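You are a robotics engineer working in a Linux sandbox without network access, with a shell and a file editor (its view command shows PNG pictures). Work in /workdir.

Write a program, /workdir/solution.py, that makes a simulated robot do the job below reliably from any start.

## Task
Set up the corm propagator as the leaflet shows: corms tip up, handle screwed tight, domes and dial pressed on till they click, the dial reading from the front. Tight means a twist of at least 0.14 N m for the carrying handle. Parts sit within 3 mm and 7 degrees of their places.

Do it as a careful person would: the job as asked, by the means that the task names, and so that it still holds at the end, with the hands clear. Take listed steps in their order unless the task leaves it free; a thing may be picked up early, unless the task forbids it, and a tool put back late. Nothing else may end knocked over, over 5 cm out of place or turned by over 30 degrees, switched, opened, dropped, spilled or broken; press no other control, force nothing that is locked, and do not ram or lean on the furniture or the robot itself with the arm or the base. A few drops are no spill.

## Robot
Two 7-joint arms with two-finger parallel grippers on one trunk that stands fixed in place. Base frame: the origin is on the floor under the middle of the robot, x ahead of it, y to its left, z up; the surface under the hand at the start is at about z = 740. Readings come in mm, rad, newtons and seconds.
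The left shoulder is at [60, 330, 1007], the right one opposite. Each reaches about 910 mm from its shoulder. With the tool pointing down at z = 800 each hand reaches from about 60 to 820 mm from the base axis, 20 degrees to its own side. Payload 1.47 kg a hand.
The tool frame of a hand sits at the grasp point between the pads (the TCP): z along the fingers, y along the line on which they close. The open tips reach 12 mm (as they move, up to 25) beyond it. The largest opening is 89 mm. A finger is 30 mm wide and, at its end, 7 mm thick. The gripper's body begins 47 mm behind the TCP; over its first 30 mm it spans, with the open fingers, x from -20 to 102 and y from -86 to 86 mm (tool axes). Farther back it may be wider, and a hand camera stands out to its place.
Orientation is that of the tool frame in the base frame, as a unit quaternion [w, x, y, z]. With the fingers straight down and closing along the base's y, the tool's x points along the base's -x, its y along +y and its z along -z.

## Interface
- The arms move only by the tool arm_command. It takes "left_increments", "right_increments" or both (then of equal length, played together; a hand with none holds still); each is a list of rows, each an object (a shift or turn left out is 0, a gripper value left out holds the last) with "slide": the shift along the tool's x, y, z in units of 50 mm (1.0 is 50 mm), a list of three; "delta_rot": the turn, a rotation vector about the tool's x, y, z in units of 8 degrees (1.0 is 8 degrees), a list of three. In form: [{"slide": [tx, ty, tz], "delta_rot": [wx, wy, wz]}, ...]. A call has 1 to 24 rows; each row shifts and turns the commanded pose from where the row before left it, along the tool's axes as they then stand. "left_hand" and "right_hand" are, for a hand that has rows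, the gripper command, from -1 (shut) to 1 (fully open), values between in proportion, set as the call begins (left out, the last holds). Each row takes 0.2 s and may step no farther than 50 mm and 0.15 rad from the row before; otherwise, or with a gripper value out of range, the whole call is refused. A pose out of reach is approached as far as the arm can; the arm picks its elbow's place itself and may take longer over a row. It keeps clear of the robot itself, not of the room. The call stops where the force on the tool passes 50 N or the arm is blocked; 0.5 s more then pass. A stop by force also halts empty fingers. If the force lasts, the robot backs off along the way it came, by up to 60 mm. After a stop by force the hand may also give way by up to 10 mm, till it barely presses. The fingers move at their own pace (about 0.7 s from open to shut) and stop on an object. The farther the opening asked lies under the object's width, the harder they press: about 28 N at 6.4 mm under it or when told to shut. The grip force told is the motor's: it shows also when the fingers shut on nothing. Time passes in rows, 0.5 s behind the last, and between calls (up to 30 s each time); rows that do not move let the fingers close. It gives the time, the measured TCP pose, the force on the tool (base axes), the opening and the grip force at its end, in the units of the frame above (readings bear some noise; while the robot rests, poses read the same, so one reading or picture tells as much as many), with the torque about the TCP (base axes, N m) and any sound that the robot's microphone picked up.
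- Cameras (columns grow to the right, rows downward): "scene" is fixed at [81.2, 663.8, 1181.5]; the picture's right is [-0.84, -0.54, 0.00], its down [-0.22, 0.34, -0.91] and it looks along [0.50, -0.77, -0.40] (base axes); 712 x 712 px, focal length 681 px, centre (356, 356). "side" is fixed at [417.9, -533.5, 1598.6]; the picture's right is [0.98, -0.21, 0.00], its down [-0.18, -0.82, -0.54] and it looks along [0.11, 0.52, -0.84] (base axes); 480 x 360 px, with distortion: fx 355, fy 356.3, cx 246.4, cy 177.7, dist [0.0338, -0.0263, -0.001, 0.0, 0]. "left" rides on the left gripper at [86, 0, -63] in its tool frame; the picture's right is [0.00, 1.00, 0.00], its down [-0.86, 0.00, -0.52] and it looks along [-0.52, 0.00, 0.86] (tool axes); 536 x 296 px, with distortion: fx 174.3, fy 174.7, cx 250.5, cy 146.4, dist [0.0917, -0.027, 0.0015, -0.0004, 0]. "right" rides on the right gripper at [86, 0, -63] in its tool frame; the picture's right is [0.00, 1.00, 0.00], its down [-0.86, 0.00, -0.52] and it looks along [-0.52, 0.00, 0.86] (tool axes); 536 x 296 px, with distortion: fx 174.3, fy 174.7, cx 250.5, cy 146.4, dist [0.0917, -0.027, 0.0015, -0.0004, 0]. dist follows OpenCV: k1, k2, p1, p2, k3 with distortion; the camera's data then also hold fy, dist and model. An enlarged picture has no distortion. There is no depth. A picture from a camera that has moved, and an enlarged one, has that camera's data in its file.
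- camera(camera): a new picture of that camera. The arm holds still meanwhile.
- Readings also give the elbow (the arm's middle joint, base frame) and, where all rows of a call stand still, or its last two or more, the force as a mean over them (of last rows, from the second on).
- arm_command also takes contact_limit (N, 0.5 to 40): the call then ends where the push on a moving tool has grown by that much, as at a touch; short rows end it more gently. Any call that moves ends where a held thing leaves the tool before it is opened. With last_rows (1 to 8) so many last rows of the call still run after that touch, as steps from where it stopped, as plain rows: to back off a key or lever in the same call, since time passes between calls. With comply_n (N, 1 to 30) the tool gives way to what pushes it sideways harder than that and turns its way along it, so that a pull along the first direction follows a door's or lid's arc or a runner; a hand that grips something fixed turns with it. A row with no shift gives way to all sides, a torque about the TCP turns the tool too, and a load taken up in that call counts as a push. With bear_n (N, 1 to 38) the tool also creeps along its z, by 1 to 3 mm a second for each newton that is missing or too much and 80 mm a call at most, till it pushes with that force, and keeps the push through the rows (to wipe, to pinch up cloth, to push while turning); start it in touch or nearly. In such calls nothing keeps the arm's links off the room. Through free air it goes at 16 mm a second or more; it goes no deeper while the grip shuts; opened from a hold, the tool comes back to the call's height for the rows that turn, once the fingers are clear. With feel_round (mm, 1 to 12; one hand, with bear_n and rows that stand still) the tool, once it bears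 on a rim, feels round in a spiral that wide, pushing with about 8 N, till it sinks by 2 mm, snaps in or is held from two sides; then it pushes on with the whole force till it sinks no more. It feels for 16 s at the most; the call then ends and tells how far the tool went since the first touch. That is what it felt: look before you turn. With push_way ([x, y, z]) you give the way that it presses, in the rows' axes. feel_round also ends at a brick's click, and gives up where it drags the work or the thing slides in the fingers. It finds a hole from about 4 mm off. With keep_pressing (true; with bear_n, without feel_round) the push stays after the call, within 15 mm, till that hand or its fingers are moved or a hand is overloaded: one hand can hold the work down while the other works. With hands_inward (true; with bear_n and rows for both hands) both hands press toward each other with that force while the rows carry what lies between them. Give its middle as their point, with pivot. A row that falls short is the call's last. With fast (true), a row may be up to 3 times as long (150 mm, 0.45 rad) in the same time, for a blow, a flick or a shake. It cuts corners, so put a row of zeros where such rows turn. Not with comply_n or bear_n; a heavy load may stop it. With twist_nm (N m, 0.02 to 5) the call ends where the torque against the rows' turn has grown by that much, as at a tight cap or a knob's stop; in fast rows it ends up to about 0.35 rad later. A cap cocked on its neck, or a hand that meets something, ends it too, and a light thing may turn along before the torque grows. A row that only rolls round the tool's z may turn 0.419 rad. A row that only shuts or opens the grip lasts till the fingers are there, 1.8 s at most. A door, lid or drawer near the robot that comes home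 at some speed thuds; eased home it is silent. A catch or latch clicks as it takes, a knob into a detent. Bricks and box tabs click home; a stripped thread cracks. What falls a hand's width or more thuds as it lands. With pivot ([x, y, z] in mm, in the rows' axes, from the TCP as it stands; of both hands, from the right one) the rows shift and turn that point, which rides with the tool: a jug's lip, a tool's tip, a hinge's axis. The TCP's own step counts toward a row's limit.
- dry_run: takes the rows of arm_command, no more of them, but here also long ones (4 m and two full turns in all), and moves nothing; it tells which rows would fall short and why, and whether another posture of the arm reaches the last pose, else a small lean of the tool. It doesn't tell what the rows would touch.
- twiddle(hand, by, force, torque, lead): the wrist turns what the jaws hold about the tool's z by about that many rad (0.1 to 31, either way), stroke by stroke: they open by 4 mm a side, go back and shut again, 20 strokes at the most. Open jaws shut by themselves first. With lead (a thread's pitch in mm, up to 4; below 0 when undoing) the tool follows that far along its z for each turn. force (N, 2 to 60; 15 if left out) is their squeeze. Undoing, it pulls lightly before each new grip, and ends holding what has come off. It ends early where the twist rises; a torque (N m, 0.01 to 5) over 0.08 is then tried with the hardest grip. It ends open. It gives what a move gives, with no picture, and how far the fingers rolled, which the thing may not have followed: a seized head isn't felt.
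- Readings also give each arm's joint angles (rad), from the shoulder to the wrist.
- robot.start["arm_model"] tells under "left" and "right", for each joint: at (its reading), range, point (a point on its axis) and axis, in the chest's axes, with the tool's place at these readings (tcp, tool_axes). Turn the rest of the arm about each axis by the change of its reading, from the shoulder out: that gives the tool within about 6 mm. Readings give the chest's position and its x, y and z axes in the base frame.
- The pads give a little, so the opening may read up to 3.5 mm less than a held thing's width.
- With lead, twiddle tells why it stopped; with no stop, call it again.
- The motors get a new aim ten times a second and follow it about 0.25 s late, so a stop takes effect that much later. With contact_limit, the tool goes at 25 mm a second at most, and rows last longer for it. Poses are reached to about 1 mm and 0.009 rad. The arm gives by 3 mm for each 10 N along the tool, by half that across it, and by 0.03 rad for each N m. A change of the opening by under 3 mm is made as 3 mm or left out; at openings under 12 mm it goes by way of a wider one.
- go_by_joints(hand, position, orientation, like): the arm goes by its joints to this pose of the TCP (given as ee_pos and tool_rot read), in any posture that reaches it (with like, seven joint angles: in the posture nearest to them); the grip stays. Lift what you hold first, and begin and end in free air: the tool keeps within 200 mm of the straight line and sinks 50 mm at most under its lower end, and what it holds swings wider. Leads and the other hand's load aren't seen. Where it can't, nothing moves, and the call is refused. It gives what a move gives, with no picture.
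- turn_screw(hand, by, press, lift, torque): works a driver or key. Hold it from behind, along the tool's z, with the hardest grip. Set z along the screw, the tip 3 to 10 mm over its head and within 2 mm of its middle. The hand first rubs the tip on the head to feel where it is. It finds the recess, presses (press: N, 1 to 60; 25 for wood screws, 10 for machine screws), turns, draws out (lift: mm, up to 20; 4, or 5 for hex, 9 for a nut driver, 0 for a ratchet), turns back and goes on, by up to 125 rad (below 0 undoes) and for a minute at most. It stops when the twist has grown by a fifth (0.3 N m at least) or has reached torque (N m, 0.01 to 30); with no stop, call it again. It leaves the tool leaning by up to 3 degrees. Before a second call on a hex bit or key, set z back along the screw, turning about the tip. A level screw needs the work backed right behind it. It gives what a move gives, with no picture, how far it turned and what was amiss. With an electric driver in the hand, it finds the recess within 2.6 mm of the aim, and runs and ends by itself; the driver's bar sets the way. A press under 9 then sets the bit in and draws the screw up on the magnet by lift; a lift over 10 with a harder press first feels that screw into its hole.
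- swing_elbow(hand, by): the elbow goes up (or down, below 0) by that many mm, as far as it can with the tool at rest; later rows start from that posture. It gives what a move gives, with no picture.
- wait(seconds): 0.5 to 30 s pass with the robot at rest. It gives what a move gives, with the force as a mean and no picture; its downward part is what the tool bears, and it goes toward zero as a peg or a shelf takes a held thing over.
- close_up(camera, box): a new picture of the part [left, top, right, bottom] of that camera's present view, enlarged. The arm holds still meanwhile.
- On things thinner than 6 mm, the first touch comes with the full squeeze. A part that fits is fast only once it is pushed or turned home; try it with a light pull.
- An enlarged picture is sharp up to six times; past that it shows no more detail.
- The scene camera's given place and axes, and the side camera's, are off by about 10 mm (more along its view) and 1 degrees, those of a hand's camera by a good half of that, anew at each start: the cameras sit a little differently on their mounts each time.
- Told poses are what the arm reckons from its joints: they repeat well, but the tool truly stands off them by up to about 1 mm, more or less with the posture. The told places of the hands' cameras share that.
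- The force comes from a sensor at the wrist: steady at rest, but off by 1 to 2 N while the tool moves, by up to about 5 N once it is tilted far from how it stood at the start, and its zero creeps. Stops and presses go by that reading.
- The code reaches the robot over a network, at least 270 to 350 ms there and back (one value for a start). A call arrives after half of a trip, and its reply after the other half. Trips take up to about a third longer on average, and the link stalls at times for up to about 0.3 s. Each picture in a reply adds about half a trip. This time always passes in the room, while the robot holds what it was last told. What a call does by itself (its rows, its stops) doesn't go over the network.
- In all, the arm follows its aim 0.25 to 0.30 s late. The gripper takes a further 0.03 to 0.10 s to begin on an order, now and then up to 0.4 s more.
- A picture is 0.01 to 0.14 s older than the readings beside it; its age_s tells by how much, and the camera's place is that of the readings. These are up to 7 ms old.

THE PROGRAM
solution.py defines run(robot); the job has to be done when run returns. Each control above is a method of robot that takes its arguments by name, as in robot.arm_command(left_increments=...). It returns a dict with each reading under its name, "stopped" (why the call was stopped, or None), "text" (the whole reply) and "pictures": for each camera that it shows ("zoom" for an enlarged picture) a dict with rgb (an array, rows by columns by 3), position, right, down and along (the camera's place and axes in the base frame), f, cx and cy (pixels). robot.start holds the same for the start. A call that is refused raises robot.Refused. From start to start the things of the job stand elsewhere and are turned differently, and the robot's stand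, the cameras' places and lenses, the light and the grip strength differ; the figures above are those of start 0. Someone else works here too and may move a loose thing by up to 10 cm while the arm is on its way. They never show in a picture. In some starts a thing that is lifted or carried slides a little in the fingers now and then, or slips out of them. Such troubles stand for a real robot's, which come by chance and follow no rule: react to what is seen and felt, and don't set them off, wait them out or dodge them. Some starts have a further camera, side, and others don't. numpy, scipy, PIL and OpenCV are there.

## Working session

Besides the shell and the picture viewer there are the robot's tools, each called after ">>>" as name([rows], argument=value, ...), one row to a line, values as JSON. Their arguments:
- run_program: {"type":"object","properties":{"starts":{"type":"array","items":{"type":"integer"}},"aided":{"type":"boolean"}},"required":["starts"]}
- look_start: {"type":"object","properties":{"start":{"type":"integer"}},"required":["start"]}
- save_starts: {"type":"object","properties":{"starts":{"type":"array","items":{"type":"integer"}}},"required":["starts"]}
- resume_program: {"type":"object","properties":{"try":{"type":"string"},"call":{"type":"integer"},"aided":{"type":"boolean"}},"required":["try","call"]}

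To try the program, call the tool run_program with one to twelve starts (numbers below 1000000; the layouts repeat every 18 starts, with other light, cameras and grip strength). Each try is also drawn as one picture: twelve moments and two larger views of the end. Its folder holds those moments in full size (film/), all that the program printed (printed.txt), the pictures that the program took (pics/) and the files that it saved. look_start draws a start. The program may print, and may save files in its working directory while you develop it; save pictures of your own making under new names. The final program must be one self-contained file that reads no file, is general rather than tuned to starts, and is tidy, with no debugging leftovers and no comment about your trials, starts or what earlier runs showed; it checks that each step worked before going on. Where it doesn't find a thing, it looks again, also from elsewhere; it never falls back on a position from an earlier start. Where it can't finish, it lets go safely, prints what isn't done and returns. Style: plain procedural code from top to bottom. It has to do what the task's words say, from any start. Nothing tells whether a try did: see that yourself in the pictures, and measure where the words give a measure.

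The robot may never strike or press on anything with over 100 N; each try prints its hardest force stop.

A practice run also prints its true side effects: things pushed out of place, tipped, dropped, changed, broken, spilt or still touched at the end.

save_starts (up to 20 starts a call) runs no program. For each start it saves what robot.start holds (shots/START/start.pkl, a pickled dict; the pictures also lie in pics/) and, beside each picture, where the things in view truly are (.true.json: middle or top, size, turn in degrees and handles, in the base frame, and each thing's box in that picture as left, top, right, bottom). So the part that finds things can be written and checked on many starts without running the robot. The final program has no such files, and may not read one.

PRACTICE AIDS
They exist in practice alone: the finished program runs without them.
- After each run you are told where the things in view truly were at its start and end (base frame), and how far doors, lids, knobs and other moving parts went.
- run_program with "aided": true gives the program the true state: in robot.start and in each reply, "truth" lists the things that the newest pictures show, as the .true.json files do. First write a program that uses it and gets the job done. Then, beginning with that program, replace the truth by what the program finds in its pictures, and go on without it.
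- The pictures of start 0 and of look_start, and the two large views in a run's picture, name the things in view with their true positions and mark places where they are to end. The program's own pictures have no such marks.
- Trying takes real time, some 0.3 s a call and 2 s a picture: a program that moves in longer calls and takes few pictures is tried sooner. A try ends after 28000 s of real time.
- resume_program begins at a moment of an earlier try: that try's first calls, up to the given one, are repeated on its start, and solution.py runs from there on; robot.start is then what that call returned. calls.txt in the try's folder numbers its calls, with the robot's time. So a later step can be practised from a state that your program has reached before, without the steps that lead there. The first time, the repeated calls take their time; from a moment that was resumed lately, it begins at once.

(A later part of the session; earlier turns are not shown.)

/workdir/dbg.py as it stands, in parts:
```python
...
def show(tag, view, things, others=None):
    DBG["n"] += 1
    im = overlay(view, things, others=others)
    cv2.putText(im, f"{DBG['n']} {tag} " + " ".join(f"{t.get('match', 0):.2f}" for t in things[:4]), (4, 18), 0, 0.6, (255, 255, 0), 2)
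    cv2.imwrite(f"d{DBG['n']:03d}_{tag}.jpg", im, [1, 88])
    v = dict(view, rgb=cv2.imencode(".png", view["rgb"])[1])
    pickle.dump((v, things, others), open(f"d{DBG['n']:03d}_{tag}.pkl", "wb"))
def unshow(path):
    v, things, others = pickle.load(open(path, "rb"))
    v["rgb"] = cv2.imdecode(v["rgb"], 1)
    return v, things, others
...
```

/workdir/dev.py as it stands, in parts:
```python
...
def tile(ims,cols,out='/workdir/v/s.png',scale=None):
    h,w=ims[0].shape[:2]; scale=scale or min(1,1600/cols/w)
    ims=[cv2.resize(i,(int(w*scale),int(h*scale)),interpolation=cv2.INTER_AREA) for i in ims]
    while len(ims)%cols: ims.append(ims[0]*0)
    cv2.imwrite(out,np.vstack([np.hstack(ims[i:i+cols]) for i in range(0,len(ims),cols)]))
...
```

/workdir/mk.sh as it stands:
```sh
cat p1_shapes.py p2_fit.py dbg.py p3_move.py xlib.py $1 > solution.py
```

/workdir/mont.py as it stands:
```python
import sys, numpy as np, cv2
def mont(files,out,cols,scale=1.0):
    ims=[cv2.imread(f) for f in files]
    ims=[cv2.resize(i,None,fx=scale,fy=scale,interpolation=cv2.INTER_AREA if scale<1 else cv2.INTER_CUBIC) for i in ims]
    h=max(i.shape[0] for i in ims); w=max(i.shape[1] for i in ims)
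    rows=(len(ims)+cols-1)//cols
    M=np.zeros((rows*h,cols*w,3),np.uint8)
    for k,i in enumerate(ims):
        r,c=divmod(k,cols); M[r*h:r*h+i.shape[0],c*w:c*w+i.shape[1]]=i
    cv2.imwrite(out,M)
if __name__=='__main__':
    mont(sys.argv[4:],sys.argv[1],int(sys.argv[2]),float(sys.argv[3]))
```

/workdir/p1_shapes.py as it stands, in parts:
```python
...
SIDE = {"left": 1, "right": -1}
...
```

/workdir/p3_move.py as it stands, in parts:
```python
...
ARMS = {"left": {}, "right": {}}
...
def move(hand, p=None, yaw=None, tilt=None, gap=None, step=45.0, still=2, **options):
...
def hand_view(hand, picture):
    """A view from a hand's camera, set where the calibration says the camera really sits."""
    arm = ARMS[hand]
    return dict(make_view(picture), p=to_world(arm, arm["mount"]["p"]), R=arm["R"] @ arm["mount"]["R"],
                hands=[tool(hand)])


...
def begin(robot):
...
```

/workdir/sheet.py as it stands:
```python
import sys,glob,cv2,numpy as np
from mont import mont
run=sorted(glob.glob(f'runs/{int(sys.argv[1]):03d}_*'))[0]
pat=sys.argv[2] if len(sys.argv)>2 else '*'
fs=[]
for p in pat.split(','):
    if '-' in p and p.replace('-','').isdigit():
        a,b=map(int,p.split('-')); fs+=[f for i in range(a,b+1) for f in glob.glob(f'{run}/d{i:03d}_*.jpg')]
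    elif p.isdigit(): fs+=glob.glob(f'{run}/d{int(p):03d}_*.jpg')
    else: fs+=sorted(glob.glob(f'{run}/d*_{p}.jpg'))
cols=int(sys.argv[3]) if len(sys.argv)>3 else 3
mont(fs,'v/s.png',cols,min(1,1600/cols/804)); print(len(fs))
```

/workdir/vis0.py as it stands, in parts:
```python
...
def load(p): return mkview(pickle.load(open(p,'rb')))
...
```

```bash
cd /workdir; cat runs/019_start0/printed.txt | cut -c1-200 | head -50; python3 sheet.py 19 1-14 4
```

```text
    521.1 [429.1, 330.9, 949.6] e [0.0, 0.0, 0.0] yaw 19.8 F [0.0, 0.1, 0.7] T [-0.03, 0.01, -0.02] gap 24.3 0.1 j3,7 -0.424 -2.665  []
    521.1 [449.9, -329.9, 960.2] e [0.0, 0.0, 0.0] yaw -30.0 F [-0.1, 0.7, 0.4] T [-0.11, -0.03, -0.01] gap 88.8 0.0 j3,7 -0.405 -2.515  []
    526.7 [577.0, -265.1, 843.9] e [0.0, -0.1, -0.1] yaw -20.0 F [0.1, 0.4, 0.6] T [-0.07, 0.01, -0.01] gap 29.6 0.0 j3,7 -0.332 -2.775  []
dome [578.4, -264.39, 744.56] yaw 0.00 lean 0.00 match 0.88/220
    528.9 [578.3, -264.3, 811.7] e [-0.1, 0.1, 0.2] yaw -20.0 F [0.3, 0.4, 0.5] T [-0.07, 0.03, 0.0] gap 29.6 0.0 j3,7 -0.346 -2.806  []
dome [578.56, -264.22, 744.96] yaw 0.00 lean 0.00 match 0.73/179 [-0.26 -0.1  66.74]
   shut 531.4 [578.2, -264.4, 811.8] e [-0.2, -0.0, 0.3] yaw -20.0 F [0.2, 0.3, 0.4] T [-0.06, 0.03, 0.0] gap 14.1 28.0 j3,7 -0.346 -2.806  []
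dome [578.27, -264.21, 745.19] yaw 0.00 lean 0.00 match 0.81/160 [-4.000e-02 -6.000e-02  6.661e+01]
   lift 536.2 [578.5, -264.6, 949.8] e [0.1, -0.2, -0.2] yaw -20.0 F [-0.2, 0.6, 0.1] T [-0.1, -0.04, -0.01] gap 14.1 27.6 j3,7 -0.358 -2.726  []
dome [578.45, -264.42, 883.58] yaw 0.11 lean 0.17 match 0.79/160 [ 6.000e-02 -1.100e-01  6.622e+01]
    541.4 [459.0, 31.6, 898.7] e [0.3, -0.3, -0.3] yaw -20.0 F [-0.1, 0.5, 0.1] T [-0.08, -0.02, -0.01] gap 14.1 28.4 j3,7 -0.119 -2.089  []
base [501.88, -10.39, 740.23] yaw -88.22 lean 0.09 match 0.81/327
   over 543.6 [458.4, 32.8, 887.7] e [0.0, -0.2, -0.1] yaw -20.0 F [-0.1, 0.3, 0.1] T [-0.05, -0.02, -0.01] gap 14.1 28.0 j3,7 -0.115 -2.087  []
CHECKPOINT dome 548.8
   z [-45.1 -41.7  54.5] 550.9 [458.6, 33.1, 861.3] e [0.2, 0.1, 0.5] yaw -20.0 F [-0.2, 0.4, 0.3] T [-0.07, -0.03, -0.01] gap 14.1 27.9 j3,7 -0.106 -2.091  []
   z [-45.2 -41.6  53.3] 552.5 [458.7, 33.2, 860.1] e [0.3, 0.2, 0.3] yaw -20.0 F [-0.2, 0.7, 0.4] T [-0.11, -0.04, -0.01] gap 14.1 27.3 j3,7 -0.106 -2.091  []
   z [-45.1 -41.5  52.6] 554.0 [458.8, 33.1, 859.4] e [0.4, 0.1, 0.6] yaw -20.0 F [0.0, 0.4, 0.2] T [-0.07, -0.01, -0.01] gap 14.1 28.0 j3,7 -0.106 -2.091  []
   z [-44.8 -41.6  51.5] 555.6 [458.7, 32.8, 858.3] e [0.3, -0.2, 0.5] yaw -20.0 F [-0.1, 0.3, 0.4] T [-0.05, -0.03, 0.0] gap 14.1 28.3 j3,7 -0.105 -2.091  []
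   z [-45.1 -41.6  50.3] 557.1 [458.7, 33.1, 857.1] e [0.3, 0.1, 0.3] yaw -20.0 F [0.1, 0.5, 0.3] T [-0.08, 0.0, 0.0] gap 14.1 27.9 j3,7 -0.105 -2.091  []
   z [-45.2 -41.4  49.3] 558.7 [458.9, 33.2, 856.1] e [0.5, 0.2, 0.3] yaw -20.0 F [0.0, 0.6, 0.4] T [-0.1, -0.02, 0.0] gap 14.1 28.0 j3,7 -0.105 -2.091  []
   z [-45.  -41.3  48.3] 560.2 [459.0, 33.0, 855.1] e [0.6, 0.0, 0.3] yaw -20.0 F [0.0, 0.3, 0.4] T [-0.05, -0.02, 0.0] gap 14.1 28.0 j3,7 -0.105 -2.091  []
   z [-45.2 -41.2  48.1] 561.8 [459.1, 33.2, 854.9] e [0.7, 0.2, 1.1] yaw -20.0 F [0.0, 0.5, 1.9] T [-0.06, -0.03, 0.0] gap 14.1 28.5 j3,7 -0.105 -2.091  []
   z [-45.3 -41.1  48. ] 563.3 [459.2, 33.3, 854.8] e [0.8, 0.3, 2.0] yaw -20.0 F [-0.6, 0.0, 4.3] T [-0.09, -0.02, 0.0] gap 14.1 27.5 j3,7 -0.103 -2.091  []
   z [-45.4 -41.   48. ] 564.8 [459.3, 33.4, 854.8] e [0.9, 0.4, 3.0] yaw -20.0 F [-0.3, 0.3, 4.1] T [-0.1, 0.0, -0.01] gap 14.1 27.7 j3,7 -0.103 -2.091  []
   z [-45.4 -41.   47.9] 566.3 [459.2, 33.3, 854.7] e [0.8, 0.3, 3.9] yaw -20.0 F [0.0, 0.2, 5.5] T [-0.08, -0.02, 0.0] gap 14.1 28.2 j3,7 -0.103 -2.091  []
   z [-45.6 -41.   47.9] 567.8 [459.2, 33.5, 854.7] e [0.8, 0.5, 4.9] yaw -20.0 F [-0.3, -0.1, 7.0] T [-0.1, -0.01, -0.01] gap 14.1 27.8 j3,7 -0.103 -2.089  []
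   z [-45.7 -40.9  47.7] 569.3 [459.3, 33.6, 854.5] e [0.9, 0.6, 5.7] yaw -20.0 F [-0.6, -0.4, 8.6] T [-0.14, 0.03, -0.01] gap 14.1 27.8 j3,7 -0.103 -2.089  []
   z [-45.9 -40.6  47.7] 570.9 [459.5, 33.8, 854.5] e [1.1, 0.8, 6.7] yaw -20.0 F [-1.1, -1.1, 10.4] T [-0.14, 0.07, -0.01] gap 14.1 27.8 j3,7 -0.103 -2.089  []
   z [-46.2 -40.4  47.6] 572.4 [459.7, 34.1, 854.4] e [1.3, 1.1, 7.6] yaw -20.0 F [-1.9, -1.5, 12.1] T [-0.19, 0.09, -0.02] gap 14.1 28.5 j3,7 -0.103 -2.089  []
   z [-46.2 -40.5  47.5] 574.0 [459.6, 34.1, 854.3] e [1.2, 1.1, 8.5] yaw -20.0 F [-1.3, -1.5, 13.2] T [-0.16, 0.09, -0.02] gap 14.1 27.3 j3,7 -0.103 -2.089  []
   z [-46.6 -40.4  47.6] 575.5 [459.7, 34.5, 854.4] e [1.3, 1.5, 9.6] yaw -20.0 F [-1.8, -1.9, 14.4] T [-0.16, 0.09, -0.02] gap 14.1 27.6 j3,7 -0.103 -2.089  []
   z [-46.1 -40.5  46.6] 577.0 [459.6, 33.9, 853.4] e [1.2, 0.9, 9.6] yaw -20.0 F [-2.4, -1.7, 14.8] T [-0.15, 0.09, -0.01] gap 14.1 28.0 j3,7 -0.101 -2.091  ['heard: snap']
    579.1 [459.3, 33.8, 853.5] e [0.9, 0.8, 5.3] yaw -20.0 F [-0.2, -0.1, 8.0] T [-0.07, -0.08, -0.01] gap 14.1 27.8 j3,7 -0.101 -2.089  []
    581.2 [459.1, 33.7, 853.7] e [0.7, 0.7, 5.5] yaw -20.0 F [0.0, 0.2, 0.3] T [-0.03, -0.02, 0.0] gap 25.6 0.0 j3,7 -0.099 -2.087  []
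    582.8 [458.6, 33.2, 889.0] e [0.2, 0.2, 0.8] yaw -20.0 F [-0.2, 0.2, 0.3] T [-0.03, -0.05, -0.01] gap 25.6 0.1 j3,7 -0.094 -2.082  []
[-45.45967015 -41.58845537  47.56787061] dome [458.82, 33.74, 787.75] yaw 0.00 lean 0.00 match 0.79/220
    590.1 [502.5, -236.1, 845.3] e [-0.5, -1.1, 1.3] yaw -90.0 F [-0.2, 0.4, 0.3] T [-0.06, -0.02, 0.0] gap 15.7 0.1 j3,7 -0.314 -1.403  []
label [503.88, -234.65, 744.01] yaw -90.50 lean 0.00 match 0.94/128
    595.4 [504.3, -234.7, 802.1] e [0.4, -0.1, -0.4] yaw -90.0 F [-0.1, 0.4, 0.5] T [-0.06, -0.03, -0.01] gap 15.7 0.1 j3,7 -0.367 -1.463  []
label [504.21, -235.05, 743.99] yaw -89.92 lean 0.00 match 0.84/132 [-0.35  0.07 58.11]
   shut 598.0 [504.3, -234.7, 802.1] e [0.4, -0.1, -0.4] yaw -90.0 F [-0.1, 0.4, 0.1] T [-0.07, -0.03, -0.01] gap 2.9 25.2 j3,7 -0.367 -1.463  []
label [504.56, -235.11, 743.98] yaw -89.12 lean 0.00 match 0.57/48 [-0.41  0.42 58.12]
   lift 602.8 [503.9, -234.4, 950.0] e [0.0, 0.2, 0.0] yaw -90.0 F [0.0, 0.6, 0.1] T [-0.09, -0.01, 0.0] gap 2.9 24.8 j3,7 -0.37 -1.346  []
label [503.82, -235.48, 892.18] yaw -89.63 lean 0.71 match 0.90/49 [-1.000e+00  1.000e-02  5.782e+01]
    612.3 [463.6, -112.0, 844.2] e [0.3, -0.4, -1.1] yaw -268.0 F [-0.1, 0.4, 0.2] T [-0.06, -0.03, -0.01] gap 2.9 25.0 j3,7 -0.106 2.023  []
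base [502.49, -10.3, 740.16] yaw -88.00 lean 0.21 match 0.97/213
   over 616.0 [464.0, -111.6, 832.5] e [-0.3, 0.1, -0.8] yaw -268.0 F [0.1, 0.7, 0.2] T [-0.1, 0.01, -0.01] gap 2.9 25.0 j3,7 -0.187 2.004  []
CHECKPOINT label 616.0
   down 620.0 [464.0, -111.5, 823.0] e [0.0, 0.0, 0.0] yaw -267.9 F [-0.3, 1.5, -0.4] T [-0.01, 0.03, -0.01] gap 2.9 24.4 j3,7 -0.183 1.997 stopped in row 13 (right hand): the force on the tool change
[ 99.748908   -42.33841379  24.74990223]
14
```

View /workdir/v/s.png

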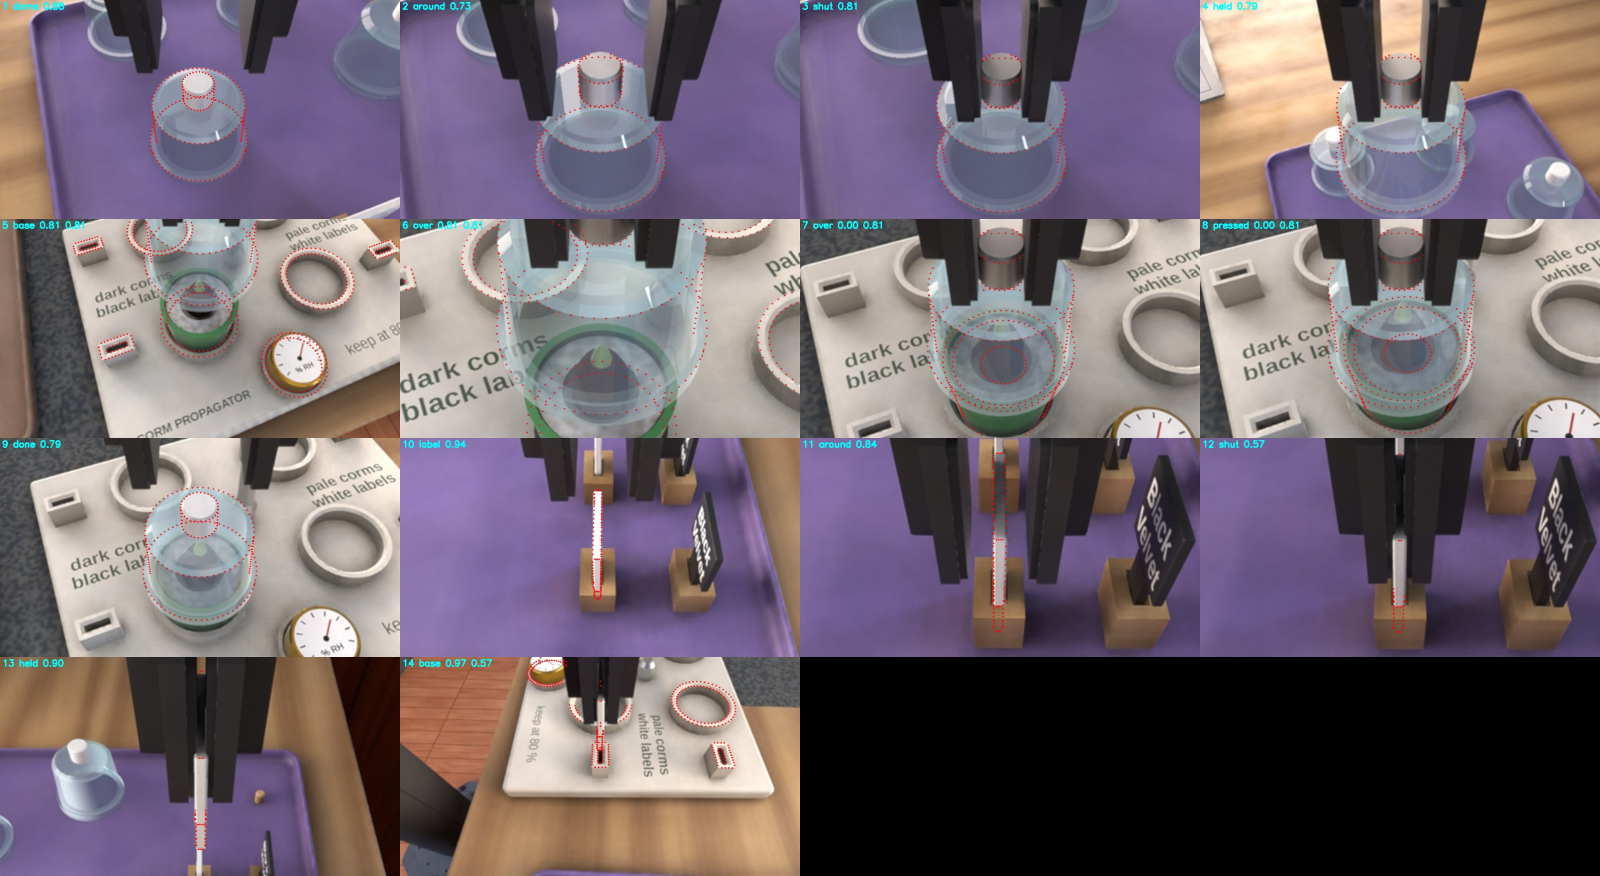

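```bash
cd /workdir; cat > x10.py <<'EOF'


def run(robot):
    begin(robot)
    out = {"start": {h: hand_view(h, robot.start["pictures"][h]) for h in ARMS}}
    print({h: ARMS[h]["p"] for h in ARMS})
    for h in ARMS:
        s = SIDE[h]
        move(h, [470, 260 * s, 1040], 10 * s, 0)
    for h in ARMS:
        s = SIDE[h]
        out[h] = [hand_view(h, robot.camera(camera=h)["pictures"][h])]
        for box in ([134, 100, 402, 248], [134, 20, 402, 168]):
            out[h].append(hand_view(h, robot.close_up(camera=h, box=box)["pictures"]["zoom"]))
    for k in ("left", "right"):
        for i, v in enumerate(out[k]): show(k, v, [])
    for h in ARMS: show("start", out["start"][h], [])
EOF
sh mk.sh x10.py; python3 - <<'EOF'
import pickle, numpy as np
for s in range(18):
    d=pickle.load(open(f'/workdir/shots/{s}/start.pkl','rb'))
    print(s,d['left_ee_pos'],d['right_ee_pos'],d['left_tool_rot'],d['chest position'],list(d['pictures']), d['pictures']['left']['rgb'].shape, round(d['pictures']['left']['f']), np.round(d['pictures']['scene']['position']))
EOF
```

```text
0 [433.7, 162.1, 1065.3] [361.0, -151.4, 1088.3] [0.0, -0.001, 1.0, 0.0] [-0.1, -0.0, 1006.9] ['scene', 'right', 'left', 'side'] (296, 536, 3) 174 [  81.  664. 1182.]
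1 [528.4, 230.1, 1002.1] [384.0, -75.7, 1064.0] [0.001, 0.002, 1.0, 0.001] [-0.2, 0.1, 1007.1] ['scene', 'right', 'left', 'side'] (296, 536, 3) 174 [ -35.  731. 1162.]
2 [458.6, 194.5, 991.0] [424.5, -184.2, 1019.0] [0.0, -0.001, 1.0, 0.0] [0.1, -0.0, 1007.0] ['scene', 'right', 'left', 'side'] (296, 536, 3) 174 [-178. 1355. 1545.]
3 [372.6, 120.9, 1079.4] [304.7, -647.2, 1057.3] [-0.001, -0.002, 1.0, 0.002] [0.1, 0.1, 1006.9] ['scene', 'right', 'left', 'side'] (296, 536, 3) 174 [  24.  596. 1272.]
4 [434.1, 160.4, 1070.3] [463.6, -261.4, 999.1] [0.0, 0.0, 1.0, 0.0] [0.1, 0.0, 1006.8] ['scene', 'right', 'left', 'side'] (296, 536, 3) 174 [  14. -614. 1101.]
5 [462.3, 267.7, 1024.4] [442.1, -136.1, 986.4] [0.001, 0.0, 1.0, -0.001] [0.0, -0.2, 1007.1] ['scene', 'right', 'left', 'side'] (296, 536, 3) 174 [-136. 1033. 1200.]
6 [426.9, 179.6, 1018.3] [485.3, -304.7, 1031.3] [0.0, 0.0, 1.0, 0.0] [0.1, 0.0, 1007.1] ['scene', 'right', 'left', 'side'] (296, 536, 3) 174 [ 130.  734. 1115.]
7 [449.3, 224.9, 1023.8] [477.8, -128.2, 997.3] [0.0, -0.001, 1.0, 0.0] [-0.1, 0.1, 1007.0] ['scene', 'right', 'left', 'side'] (296, 536, 3) 174 [  93.  781. 1248.]
8 [486.2, 223.1, 1004.9] [442.5, -136.6, 1026.4] [0.0, -0.002, 1.0, -0.001] [0.0, 0.1, 1007.0] ['scene', 'right', 'left', 'side'] (296, 536, 3) 174 [ 199.  818. 1243.]
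9 [419.6, 195.0, 1019.9] [434.2, -160.9, 1014.3] [0.0, 0.0, 1.0, 0.0] [0.1, 0.0, 1007.2] ['scene', 'right', 'left', 'side'] (296, 536, 3) 174 [ 113.  771. 1088.]
10 [460.6, 198.4, 1081.2] [440.5, -141.5, 1037.1] [0.0, 0.0, 1.0, 0.0] [-0.1, -0.2, 1007.0] ['scene', 'right', 'left', 'side'] (296, 536, 3) 174 [ 273. 1140. 1257.]
11 [437.0, 151.7, 1006.2] [415.6, -203.6, 1015.3] [0.0, 0.0, 1.0, 0.0] [-0.1, 0.0, 1007.0] ['scene', 'right', 'left', 'side'] (296, 536, 3) 174 [ 385.  826. 1154.]
12 [462.6, 242.0, 1026.8] [374.3, -578.3, 1082.0] [0.0, 0.0, 1.0, 0.0] [-0.1, -0.2, 1007.0] ['scene', 'right', 'left', 'side'] (296, 536, 3) 174 [ 596.  887. 1276.]
13 [487.6, 250.8, 998.9] [290.1, -512.5, 987.5] [0.0, 0.0, 1.0, 0.0] [-0.0, -0.1, 1007.0] ['scene', 'right', 'left', 'side'] (296, 536, 3) 174 [ 531.  929. 1182.]
14 [478.4, 127.4, 1052.6] [461.0, -231.2, 1001.6] [-0.001, -0.002, 1.0, 0.0] [-0.1, 0.1, 1006.9] ['scene', 'right', 'left', 'side'] (296, 536, 3) 174 [ 293.  790. 1097.]
15 [465.9, 198.6, 991.1] [421.7, -189.9, 1060.6] [0.001, 0.0, 1.0, -0.001] [-0.2, 0.0, 1007.1] ['scene', 'right', 'left', 'side'] (296, 536, 3) 174 [ 221. 1077. 1236.]
16 [378.3, 101.2, 1072.7] [418.3, -198.3, 1050.1] [0.0, -0.001, 1.0, 0.0] [0.2, 0.1, 1007.2] ['scene', 'right', 'left', 'side'] (296, 536, 3) 174 [ 322.  804. 1055.]
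17 [427.6, 176.5, 1062.8] [474.3, -128.9, 1020.7] [0.0, -0.001, 1.0, 0.0] [0.0, -0.0, 1007.0] ['scene', 'right', 'left', 'side'] (296, 536, 3) 174 [-165. 1011. 1268.]
```

>>> run_program(starts=[0,1,2,3,4,5,6,7,8])

```text
start 0: the program ran to its end; ended at 8 s after 8 calls; force stops 0; side effects: none; picture: runs/020_start0/film.png
truly, at the start (base frame, mm): propagator base middle [578.0, -25.0, 756.0], turned 28.0 degrees; green cup middle [578.0, 317.0, 762.0], turned -90.0 degrees; dark corm middle [487.0, 350.0, 761.0], turned -90.0 degrees; black corm label middle [460.0, -235.0, 769.0], turned -90.0 degrees; green cup middle [578.0, 227.0, 762.0], turned -90.0 degrees; pale corm middle [486.0, 298.0, 761.0], turned -90.0 degrees; white corm label middle [503.0, -235.0, 769.0], turned -90.0 degrees; green cup middle [661.0, 316.0, 762.0], turned -90.0 degrees; dark corm middle [486.0, 194.0, 761.0], turned -90.0 degrees; black corm label middle [460.0, -300.0, 769.0], turned -90.0 degrees; green cup middle [684.0, 238.0, 762.0], turned -108.0 degrees; pale corm middle [486.0, 246.0, 761.0], turned -90.0 degrees; white corm label middle [503.0, -300.0, 769.0], turned -90.0 degrees; clear dome middle [577.0, -265.0, 770.0], turned -90.0 degrees; clear dome middle [577.0, -355.0, 770.0], turned -90.0 degrees; clear dome middle [675.0, -248.0, 770.0], turned -169.0 degrees
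truly, at the end (base frame, mm): propagator base middle [578.0, -25.0, 756.0], turned 28.0 degrees; green cup middle [578.0, 317.0, 762.0], turned -90.0 degrees; dark corm middle [487.0, 350.0, 761.0], turned -90.0 degrees; black corm label middle [460.0, -235.0, 769.0], turned -90.0 degrees; green cup middle [578.0, 227.0, 762.0], turned -90.0 degrees; pale corm middle [486.0, 298.0, 761.0], turned -90.0 degrees; white corm label middle [503.0, -235.0, 769.0], turned -90.0 degrees; green cup middle [661.0, 316.0, 762.0], turned -90.0 degrees; dark corm middle [486.0, 194.0, 761.0], turned -90.0 degrees; black corm label middle [460.0, -300.0, 769.0], turned -90.0 degrees; green cup middle [684.0, 238.0, 762.0], turned -108.0 degrees; pale corm middle [486.0, 246.0, 761.0], turned -90.0 degrees; white corm label middle [503.0, -300.0, 769.0], turned -90.0 degrees; clear dome middle [577.0, -265.0, 770.0], turned -90.0 degrees; clear dome middle [577.0, -355.0, 770.0], turned -90.0 degrees; clear dome middle [675.0, -248.0, 770.0], turned -169.0 degrees
{'left': array([ 433.7,  162.1, 1065.3]), 'right': array([ 361. , -151.4, 1088.3])}

start 1: the program ran to its end; ended at 7 s after 8 calls; force stops 0; side effects: none; picture: runs/020_start1/film.png
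truly, at the start (base frame, mm): propagator base middle [544.0, 86.0, 756.0], turned 82.0 degrees; green cup middle [527.0, 415.0, 762.0], turned -90.0 degrees; dark corm middle [435.0, 448.0, 761.0], turned -90.0 degrees; black corm label middle [410.0, -135.0, 769.0], turned -90.0 degrees; green cup middle [527.0, 325.0, 762.0], turned -90.0 degrees; pale corm middle [435.0, 396.0, 761.0], turned -90.0 degrees; white corm label middle [453.0, -135.0, 769.0], turned -90.0 degrees; green cup middle [610.0, 415.0, 762.0], turned -90.0 degrees; dark corm middle [435.0, 292.0, 761.0], turned -90.0 degrees; black corm label middle [410.0, -200.0, 769.0], turned -90.0 degrees; green cup middle [620.0, 346.0, 762.0], turned 5.0 degrees; pale corm middle [435.0, 344.0, 761.0], turned -90.0 degrees; white corm label middle [453.0, -200.0, 769.0], turned -90.0 degrees; clear dome middle [523.0, -181.0, 770.0], turned -69.0 degrees; clear dome middle [527.0, -255.0, 770.0], turned -90.0 degrees; clear dome middle [605.0, -156.0, 770.0], turned -15.0 degrees
truly, at the end (base frame, mm): propagator base middle [544.0, 86.0, 756.0], turned 82.0 degrees; green cup middle [527.0, 415.0, 762.0], turned -90.0 degrees; dark corm middle [435.0, 448.0, 761.0], turned -90.0 degrees; black corm label middle [410.0, -135.0, 769.0], turned -90.0 degrees; green cup middle [527.0, 325.0, 762.0], turned -90.0 degrees; pale corm middle [435.0, 396.0, 761.0], turned -90.0 degrees; white corm label middle [453.0, -135.0, 769.0], turned -90.0 degrees; green cup middle [610.0, 415.0, 762.0], turned -90.0 degrees; dark corm middle [435.0, 292.0, 761.0], turned -90.0 degrees; black corm label middle [410.0, -200.0, 769.0], turned -90.0 degrees; green cup middle [620.0, 346.0, 762.0], turned 5.0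 degrees; pale corm middle [435.0, 344.0, 761.0], turned -90.0 degrees; white corm label middle [453.0, -200.0, 769.0], turned -90.0 degrees; clear dome middle [523.0, -181.0, 770.0], turned -69.0 degrees; clear dome middle [527.0, -255.0, 770.0], turned -90.0 degrees; clear dome middle [605.0, -156.0, 770.0], turned -15.0 degrees
{'left': array([ 528.4,  230.1, 1002.1]), 'right': array([ 384. ,  -75.7, 1064. ])}

start 2: the program ran to its end; ended at 7 s after 8 calls; force stops 0; side effects: none; picture: runs/020_start2/film.png
truly, at the start (base frame, mm): propagator base middle [602.0, 18.0, 756.0], turned -92.0 degrees; green cup middle [561.0, 369.0, 762.0], turned -93.0 degrees; dark corm middle [471.0, 407.0, 761.0], turned -93.0 degrees; black corm label middle [460.0, -185.0, 769.0], turned -90.0 degrees; green cup middle [574.0, 245.0, 762.0], turned 79.0 degrees; pale corm middle [468.0, 355.0, 761.0], turned -93.0 degrees; white corm label middle [503.0, -185.0, 769.0], turned -90.0 degrees; green cup middle [644.0, 365.0, 762.0], turned -93.0 degrees; dark corm middle [463.0, 251.0, 761.0], turned -93.0 degrees; black corm label middle [460.0, -250.0, 769.0], turned -90.0 degrees; green cup middle [648.0, 224.0, 762.0], turned 101.0 degrees; pale corm middle [466.0, 303.0, 761.0], turned -93.0 degrees; white corm label middle [503.0, -250.0, 769.0], turned -90.0 degrees; clear dome middle [577.0, -215.0, 770.0], turned -90.0 degrees; clear dome middle [577.0, -305.0, 770.0], turned -90.0 degrees; clear dome middle [660.0, -215.0, 770.0], turned -90.0 degrees
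truly, at the end (base frame, mm): propagator base middle [602.0, 18.0, 756.0], turned -92.0 degrees; green cup middle [561.0, 369.0, 762.0], turned -93.0 degrees; dark corm middle [471.0, 407.0, 761.0], turned -93.0 degrees; black corm label middle [460.0, -185.0, 769.0], turned -90.0 degrees; green cup middle [574.0, 245.0, 762.0], turned 79.0 degrees; pale corm middle [468.0, 355.0, 761.0], turned -93.0 degrees; white corm label middle [503.0, -185.0, 769.0], turned -90.0 degrees; green cup middle [644.0, 365.0, 762.0], turned -93.0 degrees; dark corm middle [463.0, 251.0, 761.0], turned -93.0 degrees; black corm label middle [460.0, -250.0, 769.0], turned -90.0 degrees; green cup middle [648.0, 224.0, 762.0], turned 101.0 degrees; pale corm middle [466.0, 303.0, 761.0], turned -93.0 degrees; white corm label middle [503.0, -250.0, 769.0], turned -90.0 degrees; clear dome middle [577.0, -215.0, 770.0], turned -90.0 degrees; clear dome middle [577.0, -305.0, 770.0], turned -90.0 degrees; clear dome middle [660.0, -215.0, 770.0], turned -90.0 degrees
{'left': array([458.6, 194.5, 991. ]), 'right': array([ 424.5, -184.2, 1019. ])}

start 3: the program ran to its end; ended at 16 s after 9 calls; force stops 0; side effects: none; picture: runs/020_start3/film.png
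truly, at the start (base frame, mm): propagator base middle [627.0, -72.0, 756.0], turned 98.0 degrees; green cup middle [613.0, 276.0, 762.0], turned -82.0 degrees; dark corm middle [518.0, 295.0, 761.0], turned -82.0 degrees; black corm label middle [510.0, -285.0, 769.0], turned -90.0 degrees; green cup middle [643.0, 146.0, 762.0], turned -57.0 degrees; pale corm middle [525.0, 244.0, 761.0], turned -82.0 degrees; white corm label middle [553.0, -285.0, 769.0], turned -90.0 degrees; green cup middle [696.0, 288.0, 762.0], turned -82.0 degrees; dark corm middle [540.0, 141.0, 761.0], turned -82.0 degrees; black corm label middle [510.0, -350.0, 769.0], turned -90.0 degrees; green cup middle [708.0, 199.0, 762.0], turned -82.0 degrees; pale corm middle [533.0, 193.0, 761.0], turned -82.0 degrees; white corm label middle [553.0, -350.0, 769.0], turned -90.0 degrees; clear dome middle [632.0, -333.0, 770.0], turned 8.0 degrees; clear dome middle [627.0, -405.0, 770.0], turned -90.0 degrees; clear dome middle [710.0, -315.0, 770.0], turned -90.0 degrees
truly, at the end (base frame, mm): propagator base middle [627.0, -72.0, 756.0], turned 98.0 degrees; green cup middle [613.0, 276.0, 762.0], turned -82.0 degrees; dark corm middle [518.0, 295.0, 761.0], turned -82.0 degrees; black corm label middle [510.0, -285.0, 769.0], turned -90.0 degrees; green cup middle [643.0, 146.0, 762.0], turned -57.0 degrees; pale corm middle [525.0, 244.0, 761.0], turned -82.0 degrees; white corm label middle [553.0, -285.0, 769.0], turned -90.0 degrees; green cup middle [696.0, 288.0, 762.0], turned -82.0 degrees; dark corm middle [540.0, 141.0, 761.0], turned -82.0 degrees; black corm label middle [510.0, -350.0, 769.0], turned -90.0 degrees; green cup middle [708.0, 199.0, 762.0], turned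 -82.0 degrees; pale corm middle [533.0, 193.0, 761.0], turned -82.0 degrees; white corm label middle [553.0, -350.0, 769.0], turned -90.0 degrees; clear dome middle [632.0, -333.0, 770.0], turned 8.0 degrees; clear dome middle [627.0, -405.0, 770.0], turned -90.0 degrees; clear dome middle [710.0, -315.0, 770.0], turned -90.0 degrees
{'left': array([ 372.6,  120.9, 1079.4]), 'right': array([ 304.7, -647.2, 1057.3])}

start 4: the program ran to its end; ended at 7 s after 8 calls; force stops 0; side effects: none; picture: runs/020_start4/film.png
truly, at the start (base frame, mm): propagator base middle [740.0, -29.0, 756.0], turned -90.0 degrees; green cup middle [674.0, 311.0, 762.0], turned -87.0 degrees; dark corm middle [581.0, 338.0, 761.0], turned -87.0 degrees; black corm label middle [560.0, -235.0, 769.0], turned -90.0 degrees; green cup middle [679.0, 221.0, 762.0], turned -87.0 degrees; pale corm middle [584.0, 286.0, 761.0], turned -87.0 degrees; white corm label middle [603.0, -235.0, 769.0], turned -90.0 degrees; green cup middle [757.0, 315.0, 762.0], turned -87.0 degrees; dark corm middle [590.0, 183.0, 761.0], turned -87.0 degrees; black corm label middle [560.0, -300.0, 769.0], turned -90.0 degrees; green cup middle [762.0, 226.0, 762.0], turned -87.0 degrees; pale corm middle [587.0, 235.0, 761.0], turned -87.0 degrees; white corm label middle [603.0, -300.0, 769.0], turned -90.0 degrees; clear dome middle [677.0, -265.0, 770.0], turned -90.0 degrees; clear dome middle [677.0, -355.0, 770.0], turned -90.0 degrees; clear dome middle [760.0, -265.0, 770.0], turned -90.0 degrees
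truly, at the end (base frame, mm): propagator base middle [740.0, -29.0, 756.0], turned -90.0 degrees; green cup middle [674.0, 311.0, 762.0], turned -87.0 degrees; dark corm middle [581.0, 338.0, 761.0], turned -87.0 degrees; black corm label middle [560.0, -235.0, 769.0], turned -90.0 degrees; green cup middle [679.0, 221.0, 762.0], turned -87.0 degrees; pale corm middle [584.0, 286.0, 761.0], turned -87.0 degrees; white corm label middle [603.0, -235.0, 769.0], turned -90.0 degrees; green cup middle [757.0, 315.0, 762.0], turned -87.0 degrees; dark corm middle [590.0, 183.0, 761.0], turned -87.0 degrees; black corm label middle [560.0, -300.0, 769.0], turned -90.0 degrees; green cup middle [762.0, 226.0, 762.0], turned -87.0 degrees; pale corm middle [587.0, 235.0, 761.0], turned -87.0 degrees; white corm label middle [603.0, -300.0, 769.0], turned -90.0 degrees; clear dome middle [677.0, -265.0, 770.0], turned -90.0 degrees; clear dome middle [677.0, -355.0, 770.0], turned -90.0 degrees; clear dome middle [760.0, -265.0, 770.0], turned -90.0 degrees
{'left': array([ 434.1,  160.4, 1070.3]), 'right': array([ 463.6, -261.4,  999.1])}

start 5: the program ran to its end; ended at 7 s after 8 calls; force stops 0; side effects: none; picture: runs/020_start5/film.png
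truly, at the start (base frame, mm): propagator base middle [676.0, 135.0, 756.0], turned -84.0 degrees; green cup middle [677.0, 465.0, 762.0], turned -90.0 degrees; dark corm middle [585.0, 498.0, 761.0], turned -90.0 degrees; black corm label middle [560.0, -85.0, 769.0], turned -90.0 degrees; green cup middle [677.0, 375.0, 762.0], turned -90.0 degrees; pale corm middle [585.0, 446.0, 761.0], turned -90.0 degrees; white corm label middle [603.0, -85.0, 769.0], turned -90.0 degrees; green cup middle [760.0, 465.0, 762.0], turned -90.0 degrees; dark corm middle [585.0, 342.0, 761.0], turned -90.0 degrees; black corm label middle [560.0, -150.0, 769.0], turned -90.0 degrees; green cup middle [781.0, 325.0, 762.0], turned -28.0 degrees; pale corm middle [585.0, 394.0, 761.0], turned -90.0 degrees; white corm label middle [603.0, -150.0, 769.0], turned -90.0 degrees; clear dome middle [685.0, -103.0, 770.0], turned -77.0 degrees; clear dome middle [677.0, -205.0, 770.0], turned -90.0 degrees; clear dome middle [760.0, -115.0, 770.0], turned -90.0 degrees
truly, at the end (base frame, mm): propagator base middle [676.0, 135.0, 756.0], turned -84.0 degrees; green cup middle [677.0, 465.0, 762.0], turned -90.0 degrees; dark corm middle [585.0, 498.0, 761.0], turned -90.0 degrees; black corm label middle [560.0, -85.0, 769.0], turned -90.0 degrees; green cup middle [677.0, 375.0, 762.0], turned -90.0 degrees; pale corm middle [585.0, 446.0, 761.0], turned -90.0 degrees; white corm label middle [603.0, -85.0, 769.0], turned -90.0 degrees; green cup middle [760.0, 465.0, 762.0], turned -90.0 degrees; dark corm middle [585.0, 342.0, 761.0], turned -90.0 degrees; black corm label middle [560.0, -150.0, 769.0], turned -90.0 degrees; green cup middle [781.0, 325.0, 762.0], turned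 -28.0 degrees; pale corm middle [585.0, 394.0, 761.0], turned -90.0 degrees; white corm label middle [603.0, -150.0, 769.0], turned -90.0 degrees; clear dome middle [685.0, -103.0, 770.0], turned -77.0 degrees; clear dome middle [677.0, -205.0, 770.0], turned -90.0 degrees; clear dome middle [760.0, -115.0, 770.0], turned -90.0 degrees
{'left': array([ 462.3,  267.7, 1024.4]), 'right': array([ 442.1, -136.1,  986.4])}

start 6: the program ran to its end; ended at 6 s after 8 calls; force stops 0; side effects: none; picture: runs/020_start6/film.png
truly, at the start (base frame, mm): propagator base middle [586.0, -14.0, 756.0], turned -75.0 degrees; green cup middle [577.0, 315.0, 762.0], turned -90.0 degrees; dark corm middle [485.0, 348.0, 761.0], turned -90.0 degrees; black corm label middle [460.0, -235.0, 769.0], turned -90.0 degrees; green cup middle [577.0, 225.0, 762.0], turned -90.0 degrees; pale corm middle [485.0, 296.0, 761.0], turned -90.0 degrees; white corm label middle [503.0, -235.0, 769.0], turned -90.0 degrees; green cup middle [660.0, 315.0, 762.0], turned -90.0 degrees; dark corm middle [485.0, 192.0, 761.0], turned -90.0 degrees; black corm label middle [460.0, -300.0, 769.0], turned -90.0 degrees; green cup middle [647.0, 190.0, 762.0], turned -112.0 degrees; pale corm middle [485.0, 244.0, 761.0], turned -90.0 degrees; white corm label middle [503.0, -300.0, 769.0], turned -90.0 degrees; clear dome middle [577.0, -265.0, 770.0], turned -90.0 degrees; clear dome middle [577.0, -355.0, 770.0], turned -90.0 degrees; clear dome middle [667.0, -245.0, 770.0], turned -131.0 degrees
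truly, at the end (base frame, mm): propagator base middle [586.0, -14.0, 756.0], turned -75.0 degrees; green cup middle [577.0, 315.0, 762.0], turned -90.0 degrees; dark corm middle [485.0, 348.0, 761.0], turned -90.0 degrees; black corm label middle [460.0, -235.0, 769.0], turned -90.0 degrees; green cup middle [577.0, 225.0, 762.0], turned -90.0 degrees; pale corm middle [485.0, 296.0, 761.0], turned -90.0 degrees; white corm label middle [503.0, -235.0, 769.0], turned -90.0 degrees; green cup middle [660.0, 315.0, 762.0], turned -90.0 degrees; dark corm middle [485.0, 192.0, 761.0], turned -90.0 degrees; black corm label middle [460.0, -300.0, 769.0], turned -90.0 degrees; green cup middle [647.0, 190.0, 762.0], turned -112.0 degrees; pale corm middle [485.0, 244.0, 761.0], turned -90.0 degrees; white corm label middle [503.0, -300.0, 769.0], turned -90.0 degrees; clear dome middle [577.0, -265.0, 770.0], turned -90.0 degrees; clear dome middle [577.0, -355.0, 770.0], turned -90.0 degrees; clear dome middle [667.0, -245.0, 770.0], turned -131.0 degrees
{'left': array([ 426.9,  179.6, 1018.3]), 'right': array([ 485.3, -304.7, 1031.3])}

start 7: the program ran to its end; ended at 7 s after 8 calls; force stops 0; side effects: none; picture: runs/020_start7/film.png
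truly, at the start (base frame, mm): propagator base middle [555.0, 87.0, 756.0], turned -93.0 degrees; green cup middle [522.0, 402.0, 762.0], turned -89.0 degrees; dark corm middle [429.0, 434.0, 761.0], turned -89.0 degrees; black corm label middle [410.0, -135.0, 769.0], turned -90.0 degrees; green cup middle [523.0, 312.0, 762.0], turned -89.0 degrees; pale corm middle [430.0, 382.0, 761.0], turned -89.0 degrees; white corm label middle [453.0, -135.0, 769.0], turned -90.0 degrees; green cup middle [605.0, 403.0, 762.0], turned -89.0 degrees; dark corm middle [431.0, 278.0, 761.0], turned -89.0 degrees; black corm label middle [410.0, -200.0, 769.0], turned -90.0 degrees; green cup middle [630.0, 319.0, 762.0], turned -34.0 degrees; pale corm middle [431.0, 330.0, 761.0], turned -89.0 degrees; white corm label middle [453.0, -200.0, 769.0], turned -90.0 degrees; clear dome middle [527.0, -165.0, 770.0], turned -90.0 degrees; clear dome middle [527.0, -255.0, 770.0], turned -90.0 degrees; clear dome middle [610.0, -165.0, 770.0], turned -90.0 degrees
truly, at the end (base frame, mm): propagator base middle [555.0, 87.0, 756.0], turned -93.0 degrees; green cup middle [522.0, 402.0, 762.0], turned -89.0 degrees; dark corm middle [429.0, 434.0, 761.0], turned -89.0 degrees; black corm label middle [410.0, -135.0, 769.0], turned -90.0 degrees; green cup middle [523.0, 312.0, 762.0], turned -89.0 degrees; pale corm middle [430.0, 382.0, 761.0], turned -89.0 degrees; white corm label middle [453.0, -135.0, 769.0], turned -90.0 degrees; green cup middle [605.0, 403.0, 762.0], turned -89.0 degrees; dark corm middle [431.0, 278.0, 761.0], turned -89.0 degrees; black corm label middle [410.0, -200.0, 769.0], turned -90.0 degrees; green cup middle [630.0, 319.0, 762.0], turned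 -34.0 degrees; pale corm middle [431.0, 330.0, 761.0], turned -89.0 degrees; white corm label middle [453.0, -200.0, 769.0], turned -90.0 degrees; clear dome middle [527.0, -165.0, 770.0], turned -90.0 degrees; clear dome middle [527.0, -255.0, 770.0], turned -90.0 degrees; clear dome middle [610.0, -165.0, 770.0], turned -90.0 degrees
{'left': array([ 449.3,  224.9, 1023.8]), 'right': array([ 477.8, -128.2,  997.3])}

start 8: the program ran to its end; ended at 6 s after 8 calls; force stops 0; side effects: none; picture: runs/020_start8/film.png
truly, at the start (base frame, mm): propagator base middle [575.0, 95.0, 756.0], turned -87.0 degrees; green cup middle [577.0, 415.0, 762.0], turned -90.0 degrees; dark corm middle [485.0, 448.0, 761.0], turned -90.0 degrees; black corm label middle [460.0, -135.0, 769.0], turned -90.0 degrees; green cup middle [579.0, 269.0, 762.0], turned 146.0 degrees; pale corm middle [485.0, 396.0, 761.0], turned -90.0 degrees; white corm label middle [503.0, -135.0, 769.0], turned -90.0 degrees; green cup middle [660.0, 415.0, 762.0], turned -90.0 degrees; dark corm middle [485.0, 292.0, 761.0], turned -90.0 degrees; black corm label middle [460.0, -200.0, 769.0], turned -90.0 degrees; green cup middle [669.0, 313.0, 762.0], turned 178.0 degrees; pale corm middle [485.0, 344.0, 761.0], turned -90.0 degrees; white corm label middle [503.0, -200.0, 769.0], turned -90.0 degrees; clear dome middle [577.0, -165.0, 770.0], turned -90.0 degrees; clear dome middle [577.0, -255.0, 770.0], turned -90.0 degrees; clear dome middle [660.0, -165.0, 770.0], turned -90.0 degrees
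truly, at the end (base frame, mm): propagator base middle [575.0, 95.0, 756.0], turned -87.0 degrees; green cup middle [577.0, 415.0, 762.0], turned -90.0 degrees; dark corm middle [485.0, 448.0, 761.0], turned -90.0 degrees; black corm label middle [460.0, -135.0, 769.0], turned -90.0 degrees; green cup middle [579.0, 269.0, 762.0], turned 146.0 degrees; pale corm middle [485.0, 396.0, 761.0], turned -90.0 degrees; white corm label middle [503.0, -135.0, 769.0], turned -90.0 degrees; green cup middle [660.0, 415.0, 762.0], turned -90.0 degrees; dark corm middle [485.0, 292.0, 761.0], turned -90.0 degrees; black corm label middle [460.0, -200.0, 769.0], turned -90.0 degrees; green cup middle [669.0, 313.0, 762.0], turned 178.0 degrees; pale corm middle [485.0, 344.0, 761.0], turned -90.0 degrees; white corm label middle [503.0, -200.0, 769.0], turned -90.0 degrees; clear dome middle [577.0, -165.0, 770.0], turned -90.0 degrees; clear dome middle [577.0, -255.0, 770.0], turned -90.0 degrees; clear dome middle [660.0, -165.0, 770.0], turned -90.0 degrees
{'left': array([ 486.2,  223.1, 1004.9]), 'right': array([ 442.5, -136.6, 1026.4])}
```

```bash
cd /workdir; cat > tv.py <<'EOF'
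exec(open('/workdir/dev.py').read())
ims=[]
for s in range(9):
    for n in sys.argv[1].split(','):
        v=unshow(glob.glob(f'runs/020_start{s}/d{int(n):03d}_*.pkl')[0])[0]
        ims.append(np.ascontiguousarray(v['rgb'][::-1,::-1,::-1]))
tile(ims,int(sys.argv[2]))
EOF
python3 tv.py 1,4 4; cp v/s.png v/a.png; python3 tv.py 2,5 4
```

```text
(no output)
```

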